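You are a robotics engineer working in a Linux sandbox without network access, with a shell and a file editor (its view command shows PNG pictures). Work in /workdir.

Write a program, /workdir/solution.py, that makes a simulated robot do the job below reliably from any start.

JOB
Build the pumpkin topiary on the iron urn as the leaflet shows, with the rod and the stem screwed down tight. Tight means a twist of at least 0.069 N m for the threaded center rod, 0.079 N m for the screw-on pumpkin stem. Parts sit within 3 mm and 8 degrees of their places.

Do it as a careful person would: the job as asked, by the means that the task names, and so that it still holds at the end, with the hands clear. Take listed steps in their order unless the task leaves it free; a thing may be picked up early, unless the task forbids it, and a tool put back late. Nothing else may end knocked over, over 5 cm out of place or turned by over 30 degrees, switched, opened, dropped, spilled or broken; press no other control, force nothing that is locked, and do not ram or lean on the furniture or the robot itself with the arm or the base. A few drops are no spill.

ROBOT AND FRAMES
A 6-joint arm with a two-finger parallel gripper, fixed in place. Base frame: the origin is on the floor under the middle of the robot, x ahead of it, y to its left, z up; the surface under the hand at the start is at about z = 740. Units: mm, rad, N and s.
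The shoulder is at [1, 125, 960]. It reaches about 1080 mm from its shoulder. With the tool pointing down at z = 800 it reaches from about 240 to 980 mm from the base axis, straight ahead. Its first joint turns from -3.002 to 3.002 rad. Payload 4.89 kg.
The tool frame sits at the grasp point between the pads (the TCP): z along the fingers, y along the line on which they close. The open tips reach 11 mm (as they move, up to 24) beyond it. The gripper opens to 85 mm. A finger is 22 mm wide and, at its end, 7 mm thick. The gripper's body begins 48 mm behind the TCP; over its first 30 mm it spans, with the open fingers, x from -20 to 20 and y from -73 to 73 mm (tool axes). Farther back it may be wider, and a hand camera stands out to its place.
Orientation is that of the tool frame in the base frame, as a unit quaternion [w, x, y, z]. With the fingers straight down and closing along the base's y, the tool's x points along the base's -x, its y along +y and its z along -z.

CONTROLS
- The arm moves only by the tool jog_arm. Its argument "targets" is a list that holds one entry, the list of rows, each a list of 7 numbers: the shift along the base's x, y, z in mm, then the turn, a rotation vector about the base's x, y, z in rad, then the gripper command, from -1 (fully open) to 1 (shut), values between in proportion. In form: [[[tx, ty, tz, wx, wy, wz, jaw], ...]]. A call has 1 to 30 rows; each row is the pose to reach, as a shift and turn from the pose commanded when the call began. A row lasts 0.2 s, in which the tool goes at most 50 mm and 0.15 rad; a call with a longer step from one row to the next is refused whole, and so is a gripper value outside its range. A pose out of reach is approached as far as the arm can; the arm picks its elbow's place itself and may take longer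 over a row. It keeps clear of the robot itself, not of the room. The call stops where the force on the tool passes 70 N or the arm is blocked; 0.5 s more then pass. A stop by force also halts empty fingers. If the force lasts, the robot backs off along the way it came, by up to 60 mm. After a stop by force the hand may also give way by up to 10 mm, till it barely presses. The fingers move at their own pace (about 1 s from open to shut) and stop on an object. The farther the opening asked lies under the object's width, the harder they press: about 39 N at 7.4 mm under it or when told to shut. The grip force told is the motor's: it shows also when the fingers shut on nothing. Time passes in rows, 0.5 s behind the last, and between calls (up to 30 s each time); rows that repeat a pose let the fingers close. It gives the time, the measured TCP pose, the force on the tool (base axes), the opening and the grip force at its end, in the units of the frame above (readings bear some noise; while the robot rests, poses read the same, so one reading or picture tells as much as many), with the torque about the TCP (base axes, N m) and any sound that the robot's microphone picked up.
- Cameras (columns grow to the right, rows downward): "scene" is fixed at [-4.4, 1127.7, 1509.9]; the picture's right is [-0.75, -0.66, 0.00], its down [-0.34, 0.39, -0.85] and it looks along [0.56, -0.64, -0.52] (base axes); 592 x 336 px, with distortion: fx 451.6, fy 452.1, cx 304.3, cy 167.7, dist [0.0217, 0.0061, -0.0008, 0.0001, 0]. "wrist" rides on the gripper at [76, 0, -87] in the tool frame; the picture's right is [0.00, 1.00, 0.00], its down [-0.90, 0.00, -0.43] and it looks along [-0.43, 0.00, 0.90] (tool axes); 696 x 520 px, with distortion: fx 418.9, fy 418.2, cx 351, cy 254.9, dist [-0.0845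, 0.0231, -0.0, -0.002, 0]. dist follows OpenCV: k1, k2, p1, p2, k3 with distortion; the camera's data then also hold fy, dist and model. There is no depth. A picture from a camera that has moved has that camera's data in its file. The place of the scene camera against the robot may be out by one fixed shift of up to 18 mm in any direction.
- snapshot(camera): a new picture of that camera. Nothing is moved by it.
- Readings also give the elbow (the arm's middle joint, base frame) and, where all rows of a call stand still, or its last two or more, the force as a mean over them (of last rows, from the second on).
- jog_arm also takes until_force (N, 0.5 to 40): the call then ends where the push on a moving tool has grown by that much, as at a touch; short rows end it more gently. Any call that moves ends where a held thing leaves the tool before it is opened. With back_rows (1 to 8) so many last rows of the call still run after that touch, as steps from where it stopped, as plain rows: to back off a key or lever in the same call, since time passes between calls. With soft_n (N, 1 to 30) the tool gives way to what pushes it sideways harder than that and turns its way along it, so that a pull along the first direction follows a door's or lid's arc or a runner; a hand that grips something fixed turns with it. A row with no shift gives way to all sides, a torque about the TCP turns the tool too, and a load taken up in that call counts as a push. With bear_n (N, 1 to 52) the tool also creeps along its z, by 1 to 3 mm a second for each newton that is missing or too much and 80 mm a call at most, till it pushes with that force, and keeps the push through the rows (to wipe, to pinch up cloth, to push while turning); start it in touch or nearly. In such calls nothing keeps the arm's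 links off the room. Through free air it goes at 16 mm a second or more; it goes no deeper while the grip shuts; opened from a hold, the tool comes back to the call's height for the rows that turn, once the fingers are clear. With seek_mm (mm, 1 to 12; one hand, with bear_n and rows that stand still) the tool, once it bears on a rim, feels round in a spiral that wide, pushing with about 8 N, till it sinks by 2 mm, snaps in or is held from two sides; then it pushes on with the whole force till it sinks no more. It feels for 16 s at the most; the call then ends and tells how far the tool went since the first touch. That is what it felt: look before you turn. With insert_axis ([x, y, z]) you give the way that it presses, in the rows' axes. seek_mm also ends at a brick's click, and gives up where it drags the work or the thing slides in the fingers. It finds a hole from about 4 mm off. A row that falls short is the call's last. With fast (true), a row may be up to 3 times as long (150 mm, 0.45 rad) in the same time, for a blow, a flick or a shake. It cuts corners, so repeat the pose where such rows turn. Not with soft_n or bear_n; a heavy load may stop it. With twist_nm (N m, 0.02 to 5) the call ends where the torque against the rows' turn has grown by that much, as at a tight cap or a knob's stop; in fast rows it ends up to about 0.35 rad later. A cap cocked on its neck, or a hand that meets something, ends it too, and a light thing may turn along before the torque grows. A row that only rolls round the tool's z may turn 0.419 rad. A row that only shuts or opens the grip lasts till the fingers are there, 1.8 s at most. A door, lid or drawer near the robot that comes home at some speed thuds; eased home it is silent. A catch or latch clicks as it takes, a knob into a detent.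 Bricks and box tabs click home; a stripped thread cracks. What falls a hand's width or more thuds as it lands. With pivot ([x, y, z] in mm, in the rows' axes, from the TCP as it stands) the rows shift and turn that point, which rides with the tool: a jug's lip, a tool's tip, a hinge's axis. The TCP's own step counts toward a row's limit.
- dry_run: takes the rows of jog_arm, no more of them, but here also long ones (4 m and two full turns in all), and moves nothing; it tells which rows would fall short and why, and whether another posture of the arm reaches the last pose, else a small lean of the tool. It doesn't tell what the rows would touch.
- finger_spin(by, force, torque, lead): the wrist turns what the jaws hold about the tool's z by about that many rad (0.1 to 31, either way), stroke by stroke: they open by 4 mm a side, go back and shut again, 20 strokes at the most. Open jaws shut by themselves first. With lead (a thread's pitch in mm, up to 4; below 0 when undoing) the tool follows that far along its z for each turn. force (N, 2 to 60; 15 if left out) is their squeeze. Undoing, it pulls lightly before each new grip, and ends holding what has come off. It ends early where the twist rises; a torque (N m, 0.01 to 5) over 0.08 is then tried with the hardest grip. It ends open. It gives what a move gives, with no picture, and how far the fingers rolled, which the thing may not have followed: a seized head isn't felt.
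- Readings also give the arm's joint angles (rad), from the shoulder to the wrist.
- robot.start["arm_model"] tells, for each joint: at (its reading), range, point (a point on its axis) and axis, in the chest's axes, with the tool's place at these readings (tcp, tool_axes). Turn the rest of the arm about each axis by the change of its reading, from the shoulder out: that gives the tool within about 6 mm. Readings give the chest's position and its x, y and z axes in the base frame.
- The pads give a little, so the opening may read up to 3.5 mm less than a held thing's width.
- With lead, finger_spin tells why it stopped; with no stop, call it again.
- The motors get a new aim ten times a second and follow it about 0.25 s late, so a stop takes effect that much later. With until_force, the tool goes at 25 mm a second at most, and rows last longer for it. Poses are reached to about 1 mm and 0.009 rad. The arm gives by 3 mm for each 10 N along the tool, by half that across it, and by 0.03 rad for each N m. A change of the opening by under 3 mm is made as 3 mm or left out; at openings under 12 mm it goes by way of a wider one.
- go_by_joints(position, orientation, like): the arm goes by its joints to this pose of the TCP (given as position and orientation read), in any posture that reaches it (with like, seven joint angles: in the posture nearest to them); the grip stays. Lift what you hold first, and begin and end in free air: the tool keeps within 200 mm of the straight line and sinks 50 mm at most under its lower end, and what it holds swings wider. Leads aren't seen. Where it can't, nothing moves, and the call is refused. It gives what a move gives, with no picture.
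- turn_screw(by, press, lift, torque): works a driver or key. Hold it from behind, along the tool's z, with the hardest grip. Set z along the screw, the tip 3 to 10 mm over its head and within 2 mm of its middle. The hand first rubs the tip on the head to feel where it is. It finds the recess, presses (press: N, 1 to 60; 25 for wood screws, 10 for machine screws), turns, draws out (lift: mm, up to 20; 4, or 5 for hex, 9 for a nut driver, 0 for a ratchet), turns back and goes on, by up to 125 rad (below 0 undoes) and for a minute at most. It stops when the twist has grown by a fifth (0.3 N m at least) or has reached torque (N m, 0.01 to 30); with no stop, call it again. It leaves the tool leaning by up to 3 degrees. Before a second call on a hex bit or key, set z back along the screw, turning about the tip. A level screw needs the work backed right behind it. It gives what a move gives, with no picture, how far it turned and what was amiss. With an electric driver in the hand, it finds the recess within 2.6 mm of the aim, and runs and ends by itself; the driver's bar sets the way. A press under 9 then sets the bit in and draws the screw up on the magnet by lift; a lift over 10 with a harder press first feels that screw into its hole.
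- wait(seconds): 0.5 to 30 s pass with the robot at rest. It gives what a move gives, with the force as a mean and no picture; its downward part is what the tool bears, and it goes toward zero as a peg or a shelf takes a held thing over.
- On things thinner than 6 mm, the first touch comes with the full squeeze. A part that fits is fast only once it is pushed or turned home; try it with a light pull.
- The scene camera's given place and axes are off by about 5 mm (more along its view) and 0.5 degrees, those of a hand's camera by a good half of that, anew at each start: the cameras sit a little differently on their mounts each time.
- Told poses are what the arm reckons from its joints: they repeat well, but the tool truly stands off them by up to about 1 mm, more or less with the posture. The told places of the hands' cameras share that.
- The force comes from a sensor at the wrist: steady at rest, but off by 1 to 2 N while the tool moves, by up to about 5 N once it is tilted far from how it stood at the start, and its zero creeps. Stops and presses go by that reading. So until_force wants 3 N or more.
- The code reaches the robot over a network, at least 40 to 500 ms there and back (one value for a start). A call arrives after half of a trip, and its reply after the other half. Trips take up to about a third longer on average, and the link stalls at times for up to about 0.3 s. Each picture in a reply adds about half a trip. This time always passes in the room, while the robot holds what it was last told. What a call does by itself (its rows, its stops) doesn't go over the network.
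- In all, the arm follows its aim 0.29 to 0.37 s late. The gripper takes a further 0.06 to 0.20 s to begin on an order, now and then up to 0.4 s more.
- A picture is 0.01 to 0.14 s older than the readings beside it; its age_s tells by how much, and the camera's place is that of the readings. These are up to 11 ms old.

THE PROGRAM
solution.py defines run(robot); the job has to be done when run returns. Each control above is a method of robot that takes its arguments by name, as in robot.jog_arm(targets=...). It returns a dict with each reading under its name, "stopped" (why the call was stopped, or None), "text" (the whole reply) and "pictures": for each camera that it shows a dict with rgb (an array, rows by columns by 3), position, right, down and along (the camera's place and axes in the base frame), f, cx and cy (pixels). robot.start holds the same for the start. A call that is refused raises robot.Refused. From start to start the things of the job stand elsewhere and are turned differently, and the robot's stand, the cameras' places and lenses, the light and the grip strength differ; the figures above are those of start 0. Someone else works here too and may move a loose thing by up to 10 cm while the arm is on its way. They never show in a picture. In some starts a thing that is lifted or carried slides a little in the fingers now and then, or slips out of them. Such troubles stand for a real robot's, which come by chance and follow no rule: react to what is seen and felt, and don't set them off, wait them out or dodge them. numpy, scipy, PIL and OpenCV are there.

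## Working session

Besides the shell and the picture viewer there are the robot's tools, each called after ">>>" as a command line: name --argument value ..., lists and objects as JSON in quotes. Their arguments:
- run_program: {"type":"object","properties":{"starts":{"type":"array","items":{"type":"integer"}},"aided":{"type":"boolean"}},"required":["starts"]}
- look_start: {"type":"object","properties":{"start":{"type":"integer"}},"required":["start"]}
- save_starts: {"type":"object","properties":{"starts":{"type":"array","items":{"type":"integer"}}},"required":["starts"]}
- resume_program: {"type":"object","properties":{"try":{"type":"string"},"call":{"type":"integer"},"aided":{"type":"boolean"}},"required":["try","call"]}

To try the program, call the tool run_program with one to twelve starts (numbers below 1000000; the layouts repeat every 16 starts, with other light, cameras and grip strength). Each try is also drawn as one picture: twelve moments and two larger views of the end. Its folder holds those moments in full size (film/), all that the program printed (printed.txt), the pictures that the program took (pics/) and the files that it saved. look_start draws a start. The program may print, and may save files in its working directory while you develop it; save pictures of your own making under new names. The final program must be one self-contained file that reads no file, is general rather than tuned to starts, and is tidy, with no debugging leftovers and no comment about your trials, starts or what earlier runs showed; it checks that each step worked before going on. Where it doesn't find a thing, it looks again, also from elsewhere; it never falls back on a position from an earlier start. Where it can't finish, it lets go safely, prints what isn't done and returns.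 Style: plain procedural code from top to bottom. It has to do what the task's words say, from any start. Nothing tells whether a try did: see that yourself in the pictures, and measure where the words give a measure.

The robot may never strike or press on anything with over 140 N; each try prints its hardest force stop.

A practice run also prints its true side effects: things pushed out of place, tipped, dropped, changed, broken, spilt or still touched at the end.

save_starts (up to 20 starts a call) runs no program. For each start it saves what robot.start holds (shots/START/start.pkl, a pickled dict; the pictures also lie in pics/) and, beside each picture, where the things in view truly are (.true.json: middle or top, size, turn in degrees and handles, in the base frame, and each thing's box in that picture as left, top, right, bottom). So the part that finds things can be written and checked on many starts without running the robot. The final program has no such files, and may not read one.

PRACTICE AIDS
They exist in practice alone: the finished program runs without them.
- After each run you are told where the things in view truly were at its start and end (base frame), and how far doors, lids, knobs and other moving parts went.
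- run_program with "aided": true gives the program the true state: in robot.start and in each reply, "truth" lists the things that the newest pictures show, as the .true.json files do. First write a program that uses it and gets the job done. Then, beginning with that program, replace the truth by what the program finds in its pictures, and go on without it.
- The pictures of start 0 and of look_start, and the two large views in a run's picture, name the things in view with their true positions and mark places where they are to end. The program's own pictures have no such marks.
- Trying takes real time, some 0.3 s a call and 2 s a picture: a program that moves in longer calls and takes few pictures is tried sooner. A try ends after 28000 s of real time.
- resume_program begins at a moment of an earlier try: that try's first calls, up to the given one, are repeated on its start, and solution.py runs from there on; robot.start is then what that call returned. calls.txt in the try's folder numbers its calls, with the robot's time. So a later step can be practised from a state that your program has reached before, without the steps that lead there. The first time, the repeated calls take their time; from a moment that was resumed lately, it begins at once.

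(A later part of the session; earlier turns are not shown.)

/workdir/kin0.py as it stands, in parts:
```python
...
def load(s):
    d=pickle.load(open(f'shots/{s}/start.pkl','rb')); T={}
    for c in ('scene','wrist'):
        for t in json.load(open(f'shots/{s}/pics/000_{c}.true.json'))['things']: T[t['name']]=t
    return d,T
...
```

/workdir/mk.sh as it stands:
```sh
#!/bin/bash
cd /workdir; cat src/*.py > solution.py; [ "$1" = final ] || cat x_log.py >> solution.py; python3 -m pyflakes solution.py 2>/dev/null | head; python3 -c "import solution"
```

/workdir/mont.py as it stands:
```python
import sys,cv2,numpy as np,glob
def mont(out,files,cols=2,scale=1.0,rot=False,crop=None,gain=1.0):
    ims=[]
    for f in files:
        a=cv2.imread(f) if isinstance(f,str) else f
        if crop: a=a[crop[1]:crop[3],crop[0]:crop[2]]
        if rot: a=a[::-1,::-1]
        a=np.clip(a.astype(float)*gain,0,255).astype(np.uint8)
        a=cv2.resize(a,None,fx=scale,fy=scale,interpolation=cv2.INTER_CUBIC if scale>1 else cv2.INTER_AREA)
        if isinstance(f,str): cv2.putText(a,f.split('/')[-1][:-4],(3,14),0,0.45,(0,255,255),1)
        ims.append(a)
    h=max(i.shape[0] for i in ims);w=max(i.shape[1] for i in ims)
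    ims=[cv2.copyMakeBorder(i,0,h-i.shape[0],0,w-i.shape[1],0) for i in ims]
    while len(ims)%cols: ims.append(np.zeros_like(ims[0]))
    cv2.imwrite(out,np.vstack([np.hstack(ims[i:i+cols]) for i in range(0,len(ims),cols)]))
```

```bash
cd /workdir && cat src/50_handle.py src/60_build.py
```

```text
# ---------------------------------------------------------------- gripping and carrying

# For each part: its width between the pads, how far from its foot it is held, and the least,
# best and greatest tilt of the hand when it goes onto the urn. The pumpkins and collars need
# a tilt, so that the rod passes the hand's body and camera.
GRIP = {
    "rod": (12.0, 104.0, (-50, 0, 56)), "stem": (16.5, 26.5, (-52, 50, 57)),
    "orange": (58.0, 22.0, (49, 50, 58)), "green": (58.0, 4.5, (34, 41, 58)), "white": (50.0, 19.0, (34, 41, 58)),
    "red": (52.0, 4.5, (34, 41, 58)), "blue": (42.0, 16.0, (34, 41, 58)),
}
GRIP_TILTS = np.radians([-42, -35, -28, -20, -10, 0, 10, 20, 28, 35, 41, 46, 50, 57])
JAW_ROOM = 22.0  # how much wider than a part the jaws are as they go round it
LIFT = 60.0
HOVER = 12.0  # how far a part's foot stays over the tip that it is to go onto


def grip_place(name, pose, R):
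    """Where the TCP goes to hold the part near the ends of the pads, clear of the table."""
    width, along = GRIP[name][:2]
    tip = tip_reach(width)
    p = pose.foot + along * pose.axis - R[..., 2] * (tip - 13)
    lowest = p[..., 2] + R[..., 2, 2] * tip - np.abs(R[..., 2, 0]) * PAD_HALF_WIDTH
    return p + np.maximum(TABLE_Z + 1.8 - lowest, 0)[..., None] * UP


def in_tool(pose, p, R):
    return pose_at((pose.foot - p) @ R, pose.axis @ R)


def upright_tilt(axis):
    """The hand's tilt at which a part with this axis in the tool frame stands upright."""
    return np.arctan2(axis[..., 0], -axis[..., 2])


def stand_up(in_hand, R):
    """The tool rotation(s) next to R in which the held part stands upright."""
    return turn_matrix(np.cross(R @ in_hand.axis, UP)) @ R


def mounting_places(name, in_hand, R):
    """The TCP's places with the part on its seat, over the tip, and drawn back to see the urn."""
    tip = state.things["urn"].foot + UP * (SIZE["urn"][1] if name == "rod" else SEAT_HEIGHT["rod"] + SIZE["rod"][1])
    over = tip + HOVER * UP - R @ in_hand.foot
    return seat_of(name) - R @ in_hand.foot, over, over - 125 * R[..., 2] * [1, 1, 0] + 12 * UP


def free_turns(free):
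    """For each heading, how far the hand can turn clockwise through free ones."""
    steps = np.cumprod([np.roll(free, k) for k in range(len(free))], 0).sum(0)
    return (steps - 1) * HEADINGS[1]


def choose_mounting(name, in_hand):
    """The best tool rotation for putting the part on the urn when it is held this way, or None."""
    least, _, greatest = np.radians(GRIP[name][2])
    tilt = upright_tilt(in_hand.axis)
    if not least - 0.06 < tilt < greatest + 0.06:
        return None
    R = stand_up(in_hand, lean(HEADINGS, tilt))
    below = [part for part in ("urn", *PARTS) if part != "rod" or name in ("rod", "stem")]
    gap, cost = rate_poses(mounting_places(name, in_hand, R), R, hand_balls(GRIP[name][0] + 10),
                           [part for part in below if part in ("urn", name, *state.mounted)])
    free = gap > 5
    if name not in STACK:
        cost = cost - 10 * np.minimum(free_turns(free), FIRST_TURN)
    return R[np.argmax(np.where(free, np.minimum(gap, 25) - cost, -np.inf))] if free.any() else None


def choose_grip(name, pose, to_mount):
    """The best tool rotation for taking the part, or None; to_mount asks that it can be mounted so."""
    headings = HEADINGS if is_upright(pose) else heading_of(pose.axis) + np.array([0, np.pi])
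    heading, tilt = (a.ravel() for a in np.meshgrid(headings, GRIP_TILTS))
    R = lean(heading, tilt)
    least, best, greatest = np.radians(GRIP[name][2])
    upright = upright_tilt(pose.axis @ R)
    if to_mount:
        R, tilt, upright = (a[(least < upright) & (upright < greatest)] for a in (R, tilt, upright))
    if not len(R):
        return None
    p = grip_place(name, pose, R)
    gap, cost = rate_poses([p, p + LIFT * UP], R, hand_balls(min(GRIP[name][0] + JAW_ROOM, FULL_OPENING)), [name])
    dislike = np.minimum(np.abs(upright - best), 0.5) if to_mount else 0.3 * np.abs(tilt) + (np.abs(upright) > 1.0)
    score = np.where(gap > 5, np.minimum(gap, 25) - cost - 30 * dislike, -np.inf)
    while np.isfinite(score.max()):
        i = np.argmax(score)
        if not to_mount or choose_mounting(name, in_tool(pose, p[i], R[i])) is not None:
            return R[i]
        score[np.abs(upright - upright[i]) < 0.01] = -np.inf
    return None


def rise(height):
    """Goes straight up, as far as the arm reaches."""
    p, R = tool_pose()
    while height > 5 and inverse(p + height * UP, R)[1] < -0.05:
        height -= 10
    return line(p + height * UP)


def check_grip(name):
    if abs(state.reply["opening"] - GRIP[name][0]) > 5:
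        raise Setback(f"the {NAME[name]} is not between the pads")


def take(name, R):
    """Grips the part with this tool rotation and lifts it; False if it wasn't where it had been seen."""
    planned = state.things[name]
    set_jaws(GRIP[name][0] + JAW_ROOM)
    travel(grip_place(name, planned, R) + LIFT * UP, R)
    view = look()
    note_things(view)
    pose = sight(view, name)
    if pose is None:
        del state.things[name]
        search([name], on_table(planned.foot))
        return False
    note(name, pose)
    if np.linalg.norm(pose.foot - planned.foot) > 6 or pose.axis @ planned.axis < 0.98:
        return False
    R = turn_matrix(UP * np.cross(planned.axis, pose.axis)[2]) @ R
    p = grip_place(name, pose, R)
    line(p + (LIFT - 8) * UP, R)
    if line(p, R, step=5, until_force=6):
        raise Setback(f"the hand met something on its way down to the {NAME[name]}")
    set_jaws(0)
    check_grip(name)
    taken = in_tool(pose, *tool_pose())
    taken = pose_at(taken.foot * [1, 0, 1], unit(taken.axis * [1, 0, 1]))  # the jaws centre it
    state.held = SimpleNamespace(name=name, foot=taken.foot, axis=taken.axis, taken=taken)
    del state.things[name]
    if rise(LIFT):
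        raise Setback(f"the {NAME[name]} did not come up")
    return True


def check_hold(view):
    """Measures how the part sits in the fingers now, and tells how far its foot has shifted."""
    held = state.held
    check_grip(held.name)
    p, R = tool_pose()
    shifts, turns = np.diag([3.0, 0.7, 3.0]) @ R.T, np.diag([0.015, 0.04, 0.015]) @ R.T
    pose = max((fit(view, held.name, held_pose(held.taken), shifts, turns, reach) for reach in (5, 14)),
               key=lambda pose: pose.match)
    if pose.match < 0.55:
        raise Setback(f"the {NAME[held.name]} sits askew in the fingers")
    now = in_tool(pose, p, R)
    shift = np.linalg.norm(now.foot - held.foot)
    held.foot, held.axis = now.foot, now.axis
    return shift


def free_spots(name, near):
    """Places on the table with room round them, nearest first."""
    spots = GRID[::9, ::9].reshape(-1, 3)
    edges = state.table_edges
    radius = np.linalg.norm(spots[:, :2] - state.arm.base[:2], axis=1)
    room = np.minimum(-(spots[:, :2] @ edges[:, :2].T + edges[:, 2]).max(1) - 30, leaflet_gap(spots) - 30)
    for other in state.things:
        for x, y, post_radius, _ in posts(other):
            room = np.minimum(room, np.hypot(spots[:, 0] - x, spots[:, 1] - y) - post_radius)
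    spots = spots[(room > max(SIZE[name][0], SIZE[name][1] / 2) + 45) & (radius > 380) & (radius < 800)]
    return spots[np.argsort(np.linalg.norm(spots - near, axis=1))]


def release(width):
    set_jaws(width + 14)
    state.held = None


def put_down():
    """Sets the held part on the table, upright if it can, where it can be taken for mounting."""
    held, name = state.held, state.held.name
    tilt = upright_tilt(held.axis)
    stands = name != "rod" and (-0.76 < tilt < 1.05 or name not in LYING)
    if not stands:
        tilt -= np.sign(tilt) * (np.pi / 2 + LYING[name][1])
    R = lean(HEADINGS[::3], tilt)
    if stands:
        R = stand_up(held, R)
    spots = free_spots(name, on_table(tool_pose()[0]))
    for choosy, spot in [(True, spot) for spot in spots[:40]] + [(False, spot) for spot in spots]:
        poses = [pose_at(spot) if stands else lying_pose(name, spot, heading) for heading in heading_of(R @ held.axis)]
        p = np.array([pose.foot for pose in poses]) - R @ held.foot
        gap, cost = rate_poses([p, p + LIFT * UP], R, hand_balls(GRIP[name][0] + 14), [name])
        options = [i for i in np.argsort(cost) if gap[i] > 15][:1 if stands else None]
        best = next((i for i in options if not choosy or choose_grip(name, poses[i], True) is not None), None)
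        if best is not None:
            break
    else:
        raise Setback(f"no room to put the {NAME[name]} down")
    travel(p[best] + LIFT * UP, R[best])
    if not line(p[best] + 14 * UP, R[best], step=5, until_force=5):
        line(p[best] - 8 * UP, R[best], step=1.5, until_force=3.5)
    release(GRIP[name][0])
    note(name, poses[best])
    rise(LIFT)


def fetch(name, to_hold=True):
    """Brings the part to where it can be taken for mounting, if it isn't there, and takes it so."""
    for _ in range(8):
        if name not in state.things:
            search([name], scene_hints().get(name, on_table(tool_pose()[0])))
        R = choose_grip(name, state.things[name], True)
        if R is not None:
            if not to_hold or take(name, R):
                return
            continue
        R = choose_grip(name, state.things[name], False)
        if R is None:
            raise Setback(f"the {NAME[name]} is out of reach")
        if take(name, R):
            put_down()
    raise Setback(f"the {NAME[name]} could not be taken")


# ---------------------------------------------------------------- building

TIGHT = {"rod": 0.069, "stem": 0.079}
THREAD_LENGTH, PITCH = 6.0, 1.0
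FIRST_TURN = 0.9  # made in the grip in which the part was set on its thread


def carry_over(name):
    """Carries the held part to just over the tip that it goes onto; gives the tool's rotation."""
    for _ in range(4):
        R = choose_mounting(name, state.held)
        if R is None:
            raise Setback(f"the {NAME[name]} can't be mounted in this grip")
        travel(mounting_places(name, state.held, R)[2], R)
        view = look()
        if max(check_hold(view), find_urn(view)) > 12:
            continue
        for _ in range(3):
            R = stand_up(state.held, R)
            if line(mounting_places(name, state.held, R)[1], R, step=6, until_force=6):
                raise Setback("the hand met something over the urn")
            if check_hold(look()) < 1.0:
                break
        R = stand_up(state.held, R)
        line(mounting_places(name, state.held, R)[1], R)
        return R
    raise Setback("the urn keeps moving")


def is_on_rod(view, name):
    """Whether the view from above shows the part's colour all round the rod, at its height."""
    radius, height = SIZE[name]
    ring = seat_of(name) + height * UP + np.linspace(12, 0.75 * radius, 4)[:, None, None] * CIRCLE
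    return np.mean(sample(likeness(view, name), to_pixels(view, ring)) > 0.5) > 0.6


def thread_on(name):
    """Lowers a pumpkin or collar down the rod onto its seat."""
    R = carry_over(name)
    seat, over, _ = mounting_places(name, state.held, R)
    if line(over - (HOVER + 20) * UP, R, step=2.5, until_force=5):
        line(over, R)
        raise Setback(f"the {NAME[name]} did not go onto the rod")
    if tool_pose()[0][2] < seat[2] + 12 or not line(seat + 8 * UP, R, step=5, until_force=6):
        line(seat - 6 * UP, R, step=1.5, until_force=4)
    release(GRIP[name][0])
    state.mounted.append(name)
    note(name, pose_at(seat_of(name)))
    line(over + 10 * UP, R)
    view = look()
    find_urn(view)
    if not is_on_rod(view, name):
        state.mounted.remove(name)
        del state.things[name]
        raise Setback(f"the {NAME[name]} is not on the rod")


def arc(axis, angle, pitch=0.0, step=0.135):
    """Tool poses for a clockwise turn about an upright axis, from where the tool is."""
    p, R = tool_pose()
    angles = np.linspace(0, angle, 2 + int(abs(angle) / step))[1:]
    return [(axis + turn @ (p - axis) - pitch * a / (2 * np.pi) * UP, turn @ R)
            for a, turn in zip(angles, turn_matrix(np.outer(-angles, UP)))]


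def set_on_thread(name):
    """Sets the rod or the stem on its stud, proves the hold by a light pull and starts the thread."""
    R = carry_over(name)
    over = mounting_places(name, state.held, R)[1]
    for offset in (np.zeros(3), *(2.8 * CIRCLE[::8] @ turn_matrix(heading_of(R[:, 0]) * UP).T)):
        line(over + offset - (HOVER - 4) * UP, R, step=2, until_force=5)
        line(over + offset - (HOVER + 9) * UP, R, step=1, until_force=4)
        pulled = line(tool_pose()[0] + 5 * UP, R, step=0.7, until_force=4)
        check_grip(name)
        if pulled:
            break
    else:
        line(over, R)
        raise Setback(f"the {NAME[name]} did not take the thread")
    poses = arc(held_pose().foot, FIRST_TURN, PITCH)
    q, slack = inverse(*map(np.array, zip(*poses)))
    free = (slack > 0) & (clearance(q, hand_balls(GRIP[name][0]), ["urn", *state.mounted]) > 5)
    follow(poses[:np.cumprod(free).sum()])
    release(GRIP[name][0] + 4)
    state.mounted.append(name)
    note(name, pose_at(seat_of(name)))
    rise(45)


def choose_stroke(name, pose):
    """The heading and tilt in which to grip the part, and how far the hand can turn from there."""
    options = []
    for tilt in np.radians([0, -6, -12, -20, -30, 12, 30]):
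        R = lean(HEADINGS, tilt)
        p, hand = grip_place(name, pose, R), hand_balls(GRIP[name][0] + 16)
        free = rate_poses([p, p - THREAD_LENGTH * UP], R, hand, ["urn", *state.mounted])[0] > 5
        turns = free_turns(free) * (rate_poses([p + 45 * UP], R, hand, ["urn", *state.mounted])[0] > 5)
        options.append((turns.max() - 4 * abs(tilt), HEADINGS[np.argmax(turns)], tilt, turns.max()))
    _, heading, tilt, sweep = max(options)
    if sweep < 0.5:
        raise Setback(f"no room to turn the {NAME[name]}")
    return heading, tilt, sweep


def twist():
    return state.reply["ft_torque"][2]


def creep(name, axis, room, at_rest):
    """Turns on in small steps while the twist grows; gives the twists read after them."""
    twists = []
    while (len(twists) + 1) * 0.04 < min(room, 0.6):
        (to, _), = arc(axis, 0.04)
        send([(to - tool_pose()[0], -0.04 * UP)])
        twists.append(twist())
        recent = np.array(twists[-2:]) - at_rest
        if len(twists) > 1 and (recent.min() > 1.6 * TIGHT[name] or len(twists) > 3 and recent.max() < 0.03):
            break
    return twists


def screw_tight(name):
    """Screws the part down in strokes until its twist is well over what counts as tight."""
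    width = GRIP[name][0] + 16
    set_jaws(width)
    for _ in range(3):
        raised = pose_at(seat_of(name) + (THREAD_LENGTH - PITCH * state.turned / (2 * np.pi)) * UP)
        heading, tilt, sweep = choose_stroke(name, raised)
        R = lean(heading, tilt)
        travel(grip_place(name, raised, R) + 45 * UP, R)
        if find_urn(look()) < 6:
            break
    axis = seat_of(name)

    def stroke_pose(angle):
        left = np.clip(THREAD_LENGTH - PITCH * state.turned / (2 * np.pi), 0, None)
        R = lean(heading - angle, tilt)
        return grip_place(name, pose_at(axis + left * UP), R), R

    def turn_to(angle, step, **options):
        angles = np.linspace(turn_made(), angle, 2 + int(abs(angle - turn_made()) / step))[1:]
        return follow([stroke_pose(a) for a in angles], **options)

    def turn_made():
        return (heading - heading_of(np.cross(tool_pose()[1][:, 1], -UP)) + 0.2) % (2 * np.pi) - 0.2

    if line(*stroke_pose(0), step=5, until_force=6):
        raise Setback(f"the hand met something on its way down to the {NAME[name]}")
    snug, full_turn = 0, 2 * np.pi * THREAD_LENGTH / PITCH
    while state.turned < 2 * full_turn and snug < 4:
        if turn_made() > sweep - 0.3:
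            turn_to(0, 0.135)
        at_rest, begun = twist(), turn_made()
        set_jaws(0)
        check_grip(name)
        near_end = state.turned + sweep - begun > full_turn - 1.5
        twists = []
        if snug or turn_to(sweep, 0.09 if near_end else 0.135, twist_nm=0.06):
            twists = creep(name, axis, sweep - turn_made(), at_rest)
        state.turned += turn_made() - begun
        set_jaws(width)
        reached = min(twists[-2:], default=0) - twist() if len(twists) > 1 else 0
        if reached > 1.35 * TIGHT[name]:
            rise(45)
            return
        snug += reached > 0.05
    raise Setback(f"the {NAME[name]} does not get tight")


def mount(name):
    if name not in state.mounted:
        if not state.held:
            fetch(name)
        if name in STACK:
            thread_on(name)
        else:
            set_on_thread(name)
            state.turned = FIRST_TURN
    if name not in STACK:
        screw_tight(name)


def clear_the_way(name):
    """Moves the part now, should it be out of reach once the parts before it are mounted."""
    if name not in state.things:
        search([name], scene_hints().get(name, on_table(tool_pose()[0])))
    if choose_grip(name, state.things[name], True) is None:
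        fetch(name, to_hold=False)


def recover():
    """After a setback: frees the hand of what it doesn't hold well, and draws back."""
    state.reply = state.robot.wait(seconds=1.5)
    if state.held and state.reply["opening"] < GRIP[state.held.name][0] - 5:
        state.held = None
    if state.held:
        rise(30)
        put_down()
    else:
        set_jaws(state.reply["opening"] + 16)
        rise(LIFT)


def persist(step, *arguments):
    """Does a step, and tries it again after setbacks."""
    for _ in range(8):
        try:
            return step(*arguments)
        except Setback as setback:
            print(f"setback: {setback}")
        try:
            recover()
        except Setback as setback:
            print(f"setback: {setback}")
    raise Setback("giving up")


def begin(robot):
    picture = robot.start["pictures"]["wrist"]
    state.robot, state.reply, state.arm = robot, robot.start, read_arm(robot.start)
    state.jaw, state.held, state.leaflet, state.tint = -1.0, None, None, None
    state.things, state.mounted = {}, []
    state.table_map, state.paper_map = np.zeros((2, *GRID.shape[:2]), bool)
    view = make_view(picture)
    state.mount = np.concatenate([(view.place - tool_pose()[0]) @ view.axes, np.zeros(3)])


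def run(robot):
    begin(robot)
    done = []
    try:
        persist(survey)
        persist(calibrate)
        for name in PARTS[1:]:
            persist(clear_the_way, name)
        for name in PARTS:
            persist(mount, name)
            done.append(name)
    except Setback:
        print("not done:", ", ".join(NAME[name] for name in PARTS if name not in done))
    rise(100)
```

```bash
cd /workdir && cat x_log.py dev.py; ls; ls runs
```

```text
# ================= development only
import pickle, traceback
LOG=[]
KEY={'urn':'cast','holder':'holder','rod':'threaded','orange':'orange','green':'green','white':'white','red':'red leaf','blue':'blue','stem':'stem'}
np.set_printoptions(precision=2,suppress=True,linewidth=200)
class Spy:
    def __init__(s,r): s.r=r; s.start=r.start; s.Refused=r.Refused; s.n=0; s.truth=None
    def __getattr__(s,name):
        f=getattr(s.r,name)
        def g(**k):
            r=f(**k); s.n+=1; s.truth=r.get('truth')
            e={a:b for a,b in r.items() if a not in('pictures','text')}; e['call']=name; e['n']=s.n; e['opts']={a:b for a,b in k.items() if a!='targets'}
            if name=='snapshot':
                e['pic']={c:{a:b for a,b in p.items() if a!='rgb'} for c,p in r['pictures'].items()}
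                e['state']=pickle.dumps({a:b for a,b in vars(state).items() if a not in('robot','table_map','paper_map','reply')})
                e['reply']={a:b for a,b in state.reply.items() if a not in('pictures','text','truth')}
                e['stack']=[x.name for x in traceback.extract_stack()[-5:-1]]
            elif r.get('stopped'): print('      [%d] t%.0f'%(s.n,r['t']),r['stopped'][:110],r['position'],'F',r['contact_force'],'T',r['ft_torque'][2])
            if r.get('sound') or 'sound' in r.get('text',''): print('      [%d] SOUND'%s.n,[l for l in r['text'].split('\n') if 'sound' in l])
            LOG.append(e); return r
        return g
def tru(name):
    for t in state.robot.truth or []:
        if KEY[name] in t['name']: return t
def vs(name,pose):
    t=tru(name)
    return '' if not t or pose is None else 'err %s tilt %s'%(middle_of(name,pose)-t['centre'],t['tilt'])
def wrap(fname,post):
    f=globals()[fname]
    def g(*a,**k):
        try: r=f(*a,**k)
        except Exception as e:
            print('  [%d] %s raised %r'%(state.robot.n,fname,e)); raise
        print('  [%d] t%.0f %s'%(state.robot.n,state.reply['t'],fname),post(r,*a)); return r
    globals()[fname]=g
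def hd(R): return 'None' if R is None else 'h%.0f t%.0f'%(np.degrees(heading_of(np.cross(R[:,1],-UP))),np.degrees(np.arctan2(R[2,0],-R[2,2])))
wrap('survey',lambda r:{n:p.foot.round().tolist() for n,p in state.things.items()}|{'leaflet':state.leaflet})
wrap('search',lambda r,names,near:(names,near))
wrap('calibrate',lambda r:(state.mount,state.things['urn'].foot,vs('urn',state.things['urn'])))
wrap('take',lambda r,n,R:(n,r,hd(R),state.reply['opening'],state.held and (state.held.foot,state.held.axis)))
wrap('check_hold',lambda r,v:(round(r,1),state.held.foot-state.held.taken.foot,state.held.axis,vs(state.held.name,held_pose())))
wrap('find_urn',lambda r,v:(round(r,1),state.things['urn'].foot,vs('urn',state.things['urn'])))
wrap('put_down',lambda r:hd(tool_pose()[1]))
wrap('carry_over',lambda r,n:(n,hd(r)))
wrap('release',lambda r,w:(state.reply['position'],))
wrap('choose_stroke',lambda r,n,p:np.degrees(r))
wrap('creep',lambda r,n,ax,room,rest:(round(state.turned,2),rest,r))
wrap('mount',lambda r,n:(n,getattr(state,'turned',0),'=========='))
_rel=release
def release(w):
    if state.held and 'urn' in state.things: print('     foot over seat',held_pose().foot-seat_of(state.held.name))
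    _rel(w)
_run=run
def run(robot):
    try: _run(Spy(robot))
    except Exception: print(traceback.format_exc())
    finally: pickle.dump(LOG,open('log.pkl','wb'))
import sys,pickle,glob,time
exec(''.join(open(f).read() for f in sorted(glob.glob('src/*.py')) if f<'src/40'))
from mont import mont
np.set_printoptions(precision=2,suppress=True,linewidth=200)
NS=SimpleNamespace
KEY={'urn':'cast','holder':'holder','rod':'threaded','orange':'orange','green':'green','white':'white','red':'red leaf','blue':'blue','stem':'stem'}
def truth(T,n):
    for t in T or []:
        if KEY[n] in t['name']: return t
def draw(view,name,pose,scale=2,size=130,gain=1.4):
    im=cv2.resize(np.clip(view.rgb[...,::-1]*gain,0,255).astype(np.uint8),None,fx=scale,fy=scale,interpolation=cv2.INTER_CUBIC)
    for rings in SHAPE[name]+MOUTH.get(name,[]):
        c=outline(view,rings,pose)[0]; cv2.polylines(im,[(((c+.5)*scale-.5)*16).round().astype(np.int32)],True,(255,255,0),1,cv2.LINE_AA,4)
    for e in getattr(pose,'edges',[]):
        for u in e: cv2.circle(im,tuple(((u+.5)*scale-.5).round().astype(int)),1,(255,0,255),-1)
    u=(to_pixels(view,pose.foot+pose.axis*(71 if name=='urn' else SIZE[name][1]/2))*scale).astype(int); s=int(size*scale)
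    im=cv2.copyMakeBorder(im,s,s,s,s,0); u=np.clip(u,0,np.array(im.shape[1::-1])-2*s); return im[u[1]:u[1]+2*s,u[0]:u[0]+2*s]
state.table_edges=np.array([[1.,0,-3000]]); state.leaflet=None
def old_view(l,X,tint):
    state.reply=l[2]; state.mount=X[:6]; state.tint=tint; return hand_view(l[1])
def draw(view,name,pose,scale=2,size=130,gain=1.4):
    rgb=np.clip(view.rgb[...,::-1]*gain,0,255); rgb[view.hidden]=rgb[view.hidden]*0.7+[70,0,0]
    im=cv2.resize(rgb.astype(np.uint8),None,fx=scale,fy=scale,interpolation=cv2.INTER_CUBIC)
    if pose is None: return cv2.resize(im,(int(2*size*scale),)*2,interpolation=cv2.INTER_AREA)
    for rings in SHAPE.get(name,[[(35,5)]])+MOUTH.get(name,[]):
        c=outline(view,rings,pose)[0]; cv2.polylines(im,[(((c+.5)*scale-.5)*16).round().astype(np.int32)],True,(255,255,0),1,cv2.LINE_AA,4)
    for u in getattr(pose,'edges',[]): cv2.circle(im,tuple(((u+.5)*scale-.5).round().astype(int)),1,(255,0,255),-1)
    u=(to_pixels(view,pose.foot+pose.axis*(71 if name=='urn' else 90 if 'rod' in name else SIZE[name][1]/2))*scale).astype(int); s=int(size*scale)
    im=cv2.copyMakeBorder(im,s,s,s,s,0); u=np.clip(u,0,np.array(im.shape[1::-1])-2*s); return im[u[1]:u[1]+2*s,u[0]:u[0]+2*s]
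cal4.pkl
cam0.py
col0.py
dev.py
kin0.py
lib0.py
mk.sh
mont.py
pics
runs
shots
solution.py
src
start0
t_cal.py
t_coarse.py
t_fit.py
t_mask.py
t_shape.py
t_shape2.py
t_shape3.py
v
x_aid.py
x_base.py
x_cal.py
x_log.py
x_prof.py
x_stem1.py
x_stem2.py
x_tol.py
002_start3
003_start6
004_start3
005_start3
006_start3
007_start3
011_start0
011_start3
012_start0
012_start3
013_start4
014_start4
015_start4
016_start4
017_start4
```

```bash
cd /workdir && ./mk.sh
```

```text
(no output)
```

>>> run_program --starts '[4]' --aided true

```text
start 4: the program ran to its end; ended at 741 s after 304 calls; force stops 0; side effects: none; picture: runs/018_start4/film.png
truly, at the start (base frame, mm): cast iron urn middle [524.0, 262.0, 780.0], turned -111.0 degrees; large orange stacking pumpkin middle [633.0, 563.0, 762.0], turned 40.0 degrees; green leaf collar middle [674.0, -2.0, 744.0], turned 133.0 degrees; medium white stacking pumpkin middle [757.0, 286.0, 759.0], turned -68.0 degrees; red leaf collar middle [675.0, 316.0, 744.0], turned 108.0 degrees; small blue stacking pumpkin middle [611.0, 464.0, 756.0], turned -52.0 degrees; threaded center rod middle [752.0, 132.0, 815.0], turned -110.0 degrees; screw-on pumpkin stem middle [605.0, 111.0, 750.0], turned 89.0 degrees
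truly, at the end (base frame, mm): cast iron urn middle [524.0, 262.0, 780.0], turned -111.0 degrees; large orange stacking pumpkin middle [524.0, 263.0, 834.0], turned -28.0 degrees; green leaf collar middle [524.0, 262.0, 860.0], turned 32.0 degrees; medium white stacking pumpkin middle [524.0, 263.0, 884.0], turned -22.0 degrees; red leaf collar middle [525.0, 262.0, 907.0], turned 132.0 degrees; small blue stacking pumpkin middle [525.0, 263.0, 928.0], turned -27.0 degrees; screw-on pumpkin stem middle [524.0, 262.0, 960.0], turned -93.0 degrees
3874298892658), '==========')
  [198] t466 take ('blue', True, 'h130 t41', 42.2, (array([-12.27,  -0.  ,  23.77]), array([ 0.65,  0.  , -0.76])))
  [200] t468 check_hold (np.float64(0.8), array([-0.8 ,  0.07,  0.04]), array([ 0.64, -0.  , -0.77]), 'err [-0.25  0.47 -0.92] tilt 0')
  [200] t468 find_urn (np.float64(0.9), array([524.26, 263.11, 740.  ]), 'err [0.26 1.11 0.  ] tilt 0')
  [202] t473 check_hold (np.float64(0.5), array([-1.  ,  0.07,  0.48]), array([ 0.64, -0.  , -0.77]), 'err [-0.79  0.52 -0.55] tilt 1')
  [203] t475 carry_over ('blue', 'h160 t40')
      [206] t482 stopped in row 6: the force on the tool changed by as much as was asked; the commanded pose now lies on the ro [528.8, 261.3, 940.3] F [-2.6, -0.8, -1.9] T -0.03
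     foot over seat [-0.21 -0.01  1.12]
  [207] t484 release ([529.6, 261.6, 941.6],)
  [209] t485 find_urn (np.float64(0.7), array([523.55, 263.01, 740.  ]), 'err [-0.45  1.01  0.  ] tilt 0')
  [209] t485 mount ('blue', np.float64(37.83874298892658), '==========')
  [217] t503 take ('stem', True, 'h30 t-42', 16.6, (array([-15.74,   0.  ,  34.26]), array([ 0.83,  0.  , -0.56])))
  [220] t509 check_hold (np.float64(0.7), array([-0.34, -0.04,  0.65]), array([ 0.84,  0.01, -0.55]), 'err [-0.66  0.67 -2.66] tilt 0')
  [220] t509 find_urn (0.0, array([523.55, 263.01, 740.  ]), 'err [-0.45  1.01  0.  ] tilt 0')
  [223] t515 check_hold (np.float64(0.8), array([ 0.04,  0.02, -0.05]), array([ 0.83, -0.  , -0.56]), 'err [-0.65  0.14 -1.25] tilt 1')
  [224] t517 carry_over ('stem', 'h150 t56')
      [226] t522 stopped in row 12: the force on the tool changed by as much as was asked; the commanded pose now lies on the r [540.8, 253.1, 980.3] F [-1.2, -0.6, -0.5] T -0.09
      [227] t524 stopped in row 4: the force on the tool changed by as much as was asked; the commanded pose now lies on the ro [540.8, 253.2, 980.4] F [-0.9, -1.2, -1.3] T -0.1
     foot over seat [0.09 0.1  4.22]
  [229] t528 release ([526.6, 243.5, 980.2],)
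  [231] t531 choose_stroke [  0.   0. 330.]
  [235] t541 find_urn (np.float64(0.7), array([523.59, 262.36, 740.  ]), 'err [-0.41  0.36  0.  ] tilt 0')
      [287] t720 stopped in row 13: the torque grew by the amount asked; the commanded pose is now the measured one [523.9, 262.7, 981.9] F [-1.1, 1.1, -0.7] T -0.05
  [301] t736 creep (np.float64(35.45), 0.03, [0.1, 0.1, 0.11, 0.11, 0.11, 0.12, 0.13, 0.14, 0.14, 0.13, 0.15, 0.14, 0.16, 0.16])
  [303] t739 mount ('stem', np.float64(38.476143662807715), '==========')
```

View /workdir/runs/018_start4/film.png

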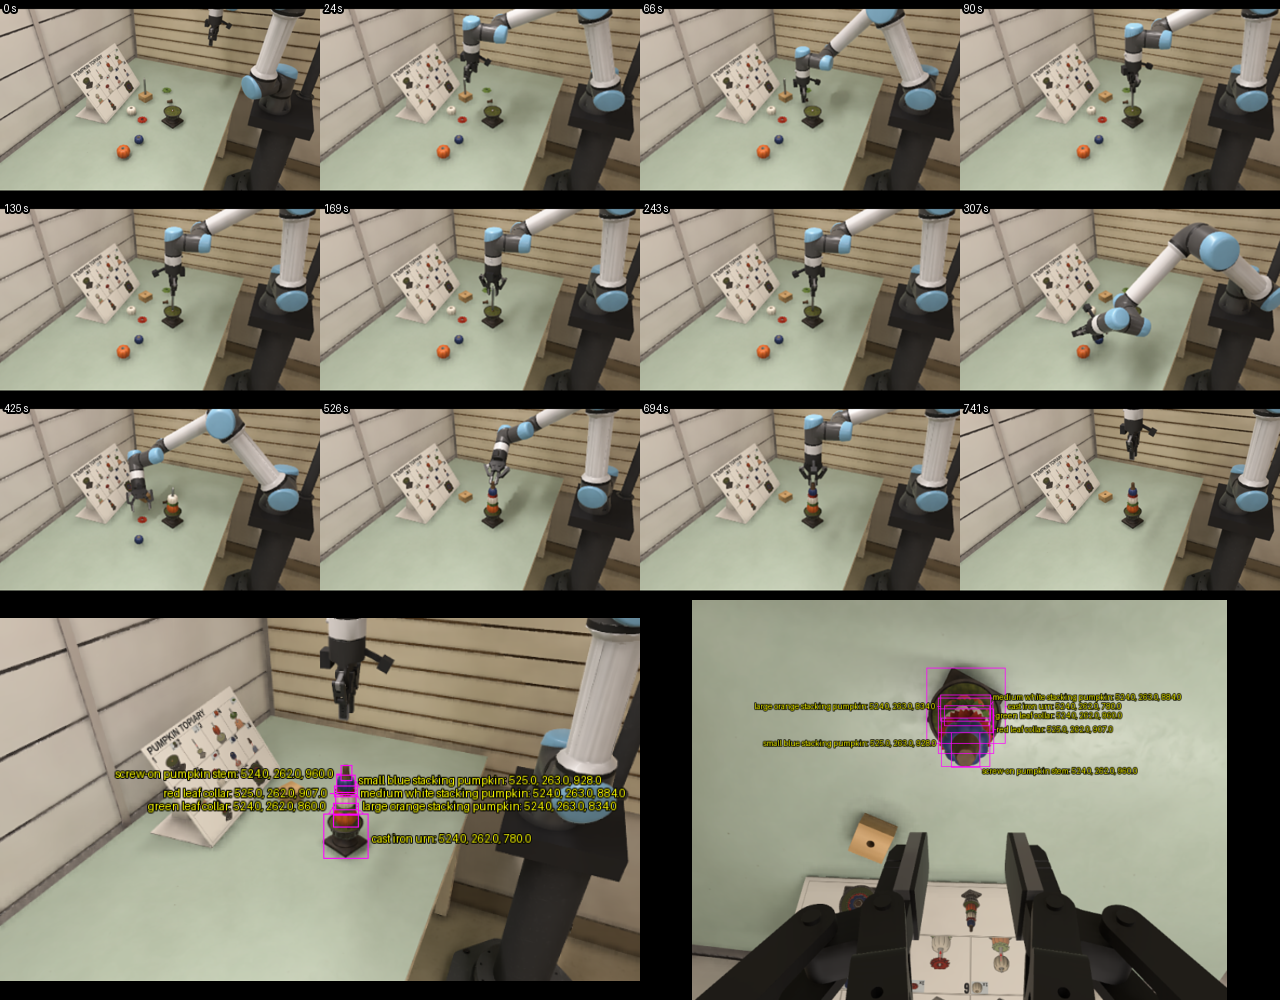

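```bash
cd /workdir && cut -c1-260 runs/018_start4/printed.txt | sed 's/np.float64//g; s/the force on the tool changed by as much as was asked; the commanded pose now lies on the r\?o\?/TOUCH/'; ls runs/018_start4
```

```text
  [10] t20 search (['urn', 'holder', 'rod', 'stem', 'orange', 'green', 'white', 'red', 'blue'], array([640.69, 257.42, 740.  ]))
  [10] t20 survey {'urn': [528.0, 260.0, 740.0], 'holder': [751.0, 133.0, 740.0], 'green': [675.0, -5.0, 740.0], 'white': [758.0, 283.0, 740.0], 'red': [677.0, 312.0, 740.0], 'stem': [593.0, 101.0, 752.0], 'orange': [634.0, 560.0, 740.0], 'blue': [612.0, 462.0
  [25] t48 calibrate (array([  -1.61,  -31.2 , -112.54,    0.98,   -0.33,   -0.03]), array([524.1 , 263.04, 740.  ]), 'err [0.1  1.04 0.  ] tilt 0')
  [32] t62 take ('stem', True, 'h-150 t0', 17.0, (array([26.4 ,  0.  , 14.14]), array([-0.99, -0.  ,  0.14])))
      [35] t69 stopped in row 13: TOUCH [634.3, 134.9, 766.6] F [-0.3, 0.3, 0.2] T 0.02
     foot over seat [  87.32 -141.33 -191.53]
  [36] t71 release ([634.3, 134.9, 766.6],)
  [37] t73 put_down h-150 t0
  [44] t86 take ('rod', True, 'h-150 t0', 11.8, (array([  0.27,   0.  , 115.3 ]), array([-0.,  0., -1.])))
  [46] t88 check_hold ((1.2), array([-0.57, -0.11,  1.03]), array([ 0.,  0., -1.]), 'err [ 0.6   1.05 -0.63] tilt 0')
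  [46] t88 find_urn ((0.2), array([524.1, 263.2, 740. ]), 'err [0.1 1.2 0. ] tilt 0')
  [48] t90 check_hold ((0.5), array([-0.23,  0.15,  0.75]), array([ 0., -0., -1.]), 'err [-0.44  0.89 -0.85] tilt 0')
  [49] t92 carry_over ('rod', 'h-135 t0')
      [51] t96 stopped in row 9: TOUCH [524.3, 263.0, 933.2] F [-0.7, 0.5, -0.2] T 0.03
      [52] t98 stopped in row 4: TOUCH [524.4, 263.0, 933.4] F [-0.3, 0.2, -0.6] T 0.02
     foot over seat [ 0.45 -0.33  5.05]
  [54] t102 release ([523.4, 262.3, 933.2],)
  [56] t104 choose_stroke [  0.   0. 330.]
  [59] t112 find_urn ((0.6), array([523.64, 262.75, 740.  ]), 'err [-0.36  0.75  0.  ] tilt 0')
      [111] t293 stopped in row 11: the torque grew by the amount asked; the commanded pose is now the measured one [523.9, 263.0, 928.0] F [-0.7, 0.4, -0.3] T -0.08
  [115] t297 creep ((35.44), 0.01, [0.1, 0.12, 0.13, 0.15])
  [117] t301 mount ('rod', (37.83874298892658), '==========')
  [125] t317 take ('orange', True, 'h-15 t57', 57.0, (array([-18.26,  -0.  ,  18.31]), array([ 0.84,  0.  , -0.55])))
  [127] t320 check_hold ((0.9), array([-0.41,  0.07,  0.78]), array([ 0.83, -0.  , -0.55]), 'err [-0.06 -0.21 -1.23] tilt 0')
  [127] t320 find_urn (0.0, array([523.64, 262.75, 740.  ]), 'err [-0.36  0.75  0.  ] tilt 0')
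  [130] t327 check_hold ((0.3), array([-0.4 ,  0.06,  0.47]), array([ 0.84, -0.  , -0.55]), 'err [-0.16  0.22 -1.26] tilt 1')
  [131] t328 carry_over ('orange', 'h-85 t57')
      [135] t341 stopped in row 7: TOUCH [523.6, 267.1, 839.4] F [2.1, -3.6, 0.7] T -0.24
     foot over seat [ 0.46 -1.14  1.51]
  [136] t343 release ([523.1, 268.3, 839.3],)
  [138] t345 find_urn ((1.1), array([524.52, 262.05, 740.  ]), 'err [0.52 0.05 0.  ] tilt 0')
  [138] t345 mount ('orange', (37.83874298892658), '==========')
  [145] t360 take ('green', True, 'h-110 t41', 57.7, (array([-12.49,  -0.  ,  20.31]), array([ 0.66, -0.  , -0.75])))
  [147] t364 check_hold ((1.4), array([-0.17, -0.22,  1.37]), array([ 0.66,  0.  , -0.75]), 'err [-1.17  1.11 -0.66] tilt 0')
  [147] t364 find_urn ((1.2), array([524.65, 263.2 , 740.  ]), 'err [0.65 1.2  0.  ] tilt 0')
  [149] t368 check_hold ((0.5), array([-0.61, -0.25,  1.6 ]), array([ 0.66,  0.  , -0.75]), 'err [-1.28  0.36 -1.31] tilt 0')
  [150] t370 carry_over ('green', 'h150 t41')
      [152] t377 stopped in row 14: TOUCH [528.4, 261.1, 899.9] F [-4.1, -2.5, -2.9] T -0.02
     foot over seat [-0.45 -0.06 18.8 ]
  [153] t379 release ([528.3, 261.1, 900.0],)
  [155] t381 find_urn ((1.0), array([523.64, 263.09, 740.  ]), 'err [-0.36  1.09  0.  ] tilt 0')
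  [155] t381 mount ('green', (37.83874298892658), '==========')
  [162] t396 take ('white', True, 'h110 t41', 50.0, (array([-12.7 ,   0.  ,  23.01]), array([ 0.66,  0.  , -0.76])))
  [164] t398 check_hold ((1.6), array([-1.19,  0.08,  1.06]), array([ 0.66,  0.  , -0.75]), 'err [-0.56  0.82 -1.25] tilt 0')
  [164] t398 find_urn (0.0, array([523.64, 263.09, 740.  ]), 'err [-0.36  1.09  0.  ] tilt 0')
  [166] t403 check_hold ((0.2), array([-1.07,  0.02,  1.22]), array([ 0.65,  0.  , -0.76]), 'err [-1.03  0.48 -2.12] tilt 0')
  [167] t405 carry_over ('white', 'h155 t41')
      [170] t415 stopped in row 10: TOUCH [528.8, 261.3, 890.5] F [-1.0, -0.9, -0.3] T -0.06
     foot over seat [ 0.19  0.62 -1.82]
  [171] t416 release ([528.8, 261.3, 890.5],)
  [173] t418 find_urn ((0.4), array([523.26, 263.02, 740.  ]), 'err [-0.74  1.02  0.  ] tilt 0')
  [173] t418 mount ('white', (37.83874298892658), '==========')
  [180] t432 take ('red', True, 'h125 t41', 51.4, (array([-12.25,  -0.  ,  21.71]), array([ 0.66,  0.  , -0.75])))
  [182] t434 check_hold ((0.8), array([ 0.18, -0.26,  0.73]), array([ 0.66,  0.  , -0.75]), 'err [-0.37  0.44 -0.24] tilt 0')
  [182] t434 find_urn ((1.2), array([524.42, 262.94, 740.  ]), 'err [0.42 0.94 0.  ] tilt 0')
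  [184] t439 check_hold ((0.9), array([-0.6 , -0.24,  1.24]), array([ 0.66,  0.  , -0.75]), 'err [-1.11  0.07 -1.35] tilt 0')
  [185] t440 carry_over ('red', 'h150 t41')
      [188] t449 stopped in row 10: TOUCH [529.0, 260.4, 927.3] F [-1.2, -0.4, 0.2] T -0.01
     foot over seat [-0.27 -0.01 -1.44]
  [189] t450 release ([529.0, 260.4, 927.3],)
  [191] t452 find_urn ((1.0), array([523.38, 263.  , 740.  ]), 'err [-0.62  1.    0.  ] tilt 0')
  [191] t452 mount ('red', (37.83874298892658), '==========')
  [198] t466 take ('blue', True, 'h130 t41', 42.2, (array([-12.27,  -0.  ,  23.77]), array([ 0.65,  0.  , -0.76])))
  [200] t468 check_hold ((0.8), array([-0.8 ,  0.07,  0.04]), array([ 0.64, -0.  , -0.77]), 'err [-0.25  0.47 -0.92] tilt 0')
  [200] t468 find_urn ((0.9), array([524.26, 263.11, 740.  ]), 'err [0.26 1.11 0.  ] tilt 0')
  [202] t473 check_hold ((0.5), array([-1.  ,  0.07,  0.48]), array([ 0.64, -0.  , -0.77]), 'err [-0.79  0.52 -0.55] tilt 1')
  [203] t475 carry_over ('blue', 'h160 t40')
      [206] t482 stopped in row 6: TOUCH [528.8, 261.3, 940.3] F [-2.6, -0.8, -1.9] T -0.03
     foot over seat [-0.21 -0.01  1.12]
  [207] t484 release ([529.6, 261.6, 941.6],)
  [209] t485 find_urn ((0.7), array([523.55, 263.01, 740.  ]), 'err [-0.45  1.01  0.  ] tilt 0')
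  [209] t485 mount ('blue', (37.83874298892658), '==========')
  [217] t503 take ('stem', True, 'h30 t-42', 16.6, (array([-15.74,   0.  ,  34.26]), array([ 0.83,  0.  , -0.56])))
  [220] t509 check_hold ((0.7), array([-0.34, -0.04,  0.65]), array([ 0.84,  0.01, -0.55]), 'err [-0.66  0.67 -2.66] tilt 0')
  [220] t509 find_urn (0.0, array([523.55, 263.01, 740.  ]), 'err [-0.45  1.01  0.  ] tilt 0')
  [223] t515 check_hold ((0.8), array([ 0.04,  0.02, -0.05]), array([ 0.83, -0.  , -0.56]), 'err [-0.65  0.14 -1.25] tilt 1')
  [224] t517 carry_over ('stem', 'h150 t56')
      [226] t522 stopped in row 12: TOUCH [540.8, 253.1, 980.3] F [-1.2, -0.6, -0.5] T -0.09
      [227] t524 stopped in row 4: TOUCH [540.8, 253.2, 980.4] F [-0.9, -1.2, -1.3] T -0.1
     foot over seat [0.09 0.1  4.22]
  [229] t528 release ([526.6, 243.5, 980.2],)
  [231] t531 choose_stroke [  0.   0. 330.]
  [235] t541 find_urn ((0.7), array([523.59, 262.36, 740.  ]), 'err [-0.41  0.36  0.  ] tilt 0')
      [287] t720 stopped in row 13: the torque grew by the amount asked; the commanded pose is now the measured one [523.9, 262.7, 981.9] F [-1.1, 1.1, -0.7] T -0.05
  [301] t736 creep ((35.45), 0.03, [0.1, 0.1, 0.11, 0.11, 0.11, 0.12, 0.13, 0.14, 0.14, 0.13, 0.15, 0.14, 0.16, 0.16])
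  [303] t739 mount ('stem', (38.476143662807715), '==========')
calls.txt
film
film.png
log.pkl
pics
printed.txt
solution.py
```

```bash
cd /workdir && python3 - <<'E'
import pickle
L=pickle.load(open('runs/018_start4/log.pkl','rb'))
print(L[-1]['truth'])
for e in L[149:153]+L[284:304]:
    print(e['n'],e['call'],e.get('t'),e.get('position'),e.get('contact_force'),e.get('ft_torque'),e.get('opening'),e['opts'])
E
tail -5 runs/018_start4/calls.txt | cut -c1-200
```

```text
[{'name': 'cast iron urn', 'centre': [524.0, 262.0, 780.0], 'size': [92.0, 92.0, 80.0], 'yaw': -111.0, 'tilt': 0, 'foot_top_z': [740.0, 820.0]}, {'name': 'large orange stacking pumpkin', 'centre': [524.0, 263.0, 834.0], 'size': [58.0, 58.0, 44.0], 'yaw': -28.0, 'tilt': 0, 'foot_top_z': [812.0, 856.0]}, {'name': 'green leaf collar', 'centre': [524.0, 262.0, 860.0], 'size': [58.0, 58.0, 9.0], 'yaw': 32.0, 'tilt': 0, 'foot_top_z': [856.0, 865.0]}, {'name': 'medium white stacking pumpkin', 'centre': [524.0, 263.0, 884.0], 'size': [50.0, 50.0, 38.0], 'yaw': -22.0, 'tilt': 0, 'foot_top_z': [865.0, 903.0]}, {'name': 'red leaf collar', 'centre': [525.0, 262.0, 907.0], 'size': [52.0, 52.0, 9.0], 'yaw': 132.0, 'tilt': 0, 'foot_top_z': [903.0, 912.0]}, {'name': 'small blue stacking pumpkin', 'centre': [525.0, 263.0, 928.0], 'size': [42.0, 42.0, 32.0], 'yaw': -27.0, 'tilt': 0, 'foot_top_z': [912.0, 944.0]}, {'name': 'threaded center rod', 'centre': [524.0, 262.0, 883.0], 'size': [12.0, 12.0, 141.0], 'yaw': -104.0, 'tilt': 0, 'foot_top_z': [812.0, 953.0]}, {'name': 'screw-on pumpkin stem', 'centre': [524.0, 262.0, 960.0], 'size': [25.0, 25.0, 32.0], 'yaw': -93.0, 'tilt': 0, 'foot_top_z': [944.0, 976.0]}]
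150 jog_arm 370.0 [529.0, 261.5, 990.5] [-0.8, -0.6, -1.2] [0.2, 0.01, -0.02] 57.7 {}
151 jog_arm 373.7 [528.2, 261.0, 957.4] [-1.5, -1.1, -0.6] [0.21, 0.01, -0.05] 57.7 {'until_force': 5}
152 jog_arm 377.3 [528.4, 261.1, 899.9] [-4.1, -2.5, -2.9] [0.17, 0.04, -0.02] 57.7 {'until_force': 6}
153 jog_arm 379.4 [528.3, 261.1, 900.0] [-1.1, -0.6, -1.1] [0.2, -0.02, -0.05] 72.2 {}
285 jog_arm 711.8 [523.7, 262.8, 982.3] [-0.4, -0.3, -0.7] [0.03, -0.08, 0.03] 17.8 {}
286 jog_arm 715.9 [523.8, 262.5, 982.0] [-1.6, 2.6, -0.6] [0.03, 0.09, 0.04] 17.0 {'twist_nm': 0.06}
287 jog_arm 720.5 [523.9, 262.7, 981.9] [-1.1, 1.1, -0.7] [0.0, -0.12, -0.05] 17.0 {'twist_nm': 0.06}
288 jog_arm 721.6 [523.9, 262.8, 981.8] [-0.6, 0.6, -0.8] [-0.02, -0.08, 0.1] 17.0 {}
289 jog_arm 722.7 [523.9, 262.8, 981.8] [-0.3, 0.1, -1.2] [0.02, -0.04, 0.1] 17.0 {}
290 jog_arm 723.8 [523.9, 262.8, 981.8] [-0.7, -0.1, -0.6] [0.02, -0.09, 0.11] 17.0 {}
291 jog_arm 724.9 [523.8, 262.9, 981.8] [-0.3, -0.1, -1.0] [0.0, -0.06, 0.11] 17.0 {}
292 jog_arm 726.0 [523.8, 262.9, 981.8] [-0.4, 0.0, -1.0] [0.0, -0.07, 0.11] 17.0 {}
293 jog_arm 727.1 [523.8, 262.9, 981.8] [-0.3, -0.3, -0.7] [0.05, -0.06, 0.12] 17.0 {}
294 jog_arm 728.2 [523.8, 262.9, 981.8] [-0.4, -0.4, -0.9] [0.07, -0.06, 0.13] 17.0 {}
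295 jog_arm 729.3 [523.9, 262.8, 981.8] [-0.7, -0.3, -0.9] [0.03, -0.11, 0.14] 17.0 {}
296 jog_arm 730.4 [523.9, 262.9, 981.8] [-0.5, 0.0, -0.9] [-0.04, -0.06, 0.14] 17.0 {}
297 jog_arm 731.5 [523.9, 262.8, 981.8] [-0.6, -0.1, -1.2] [-0.01, -0.12, 0.13] 17.0 {}
298 jog_arm 732.5 [523.9, 262.8, 981.8] [-0.6, 0.0, -0.8] [-0.01, -0.12, 0.15] 17.0 {}
299 jog_arm 733.6 [523.9, 262.8, 981.8] [-0.6, -0.4, -0.9] [0.06, -0.08, 0.14] 17.0 {}
300 jog_arm 734.7 [523.9, 262.8, 981.8] [-0.5, -0.3, -0.7] [0.02, -0.1, 0.16] 17.0 {}
301 jog_arm 735.8 [523.9, 262.8, 981.8] [-0.3, -0.3, -1.1] [0.0, -0.07, 0.16] 17.0 {}
302 jog_arm 737.5 [523.9, 262.8, 981.8] [-0.1, -0.3, -1.0] [0.04, -0.03, 0.01] 32.9 {}
303 jog_arm 739.0 [523.7, 262.7, 1026.9] [-0.4, 0.0, -1.2] [-0.01, -0.05, 0.01] 32.9 {}
304 jog_arm 740.9 [523.2, 262.7, 1126.4] [-0.8, 0.1, -1.0] [-0.01, -0.12, 0.0] 32.9 {}
300 734.7 s jog_arm
301 735.8 s jog_arm
302 737.5 s jog_arm
303 739.0 s jog_arm
304 740.9 s jog_arm
```

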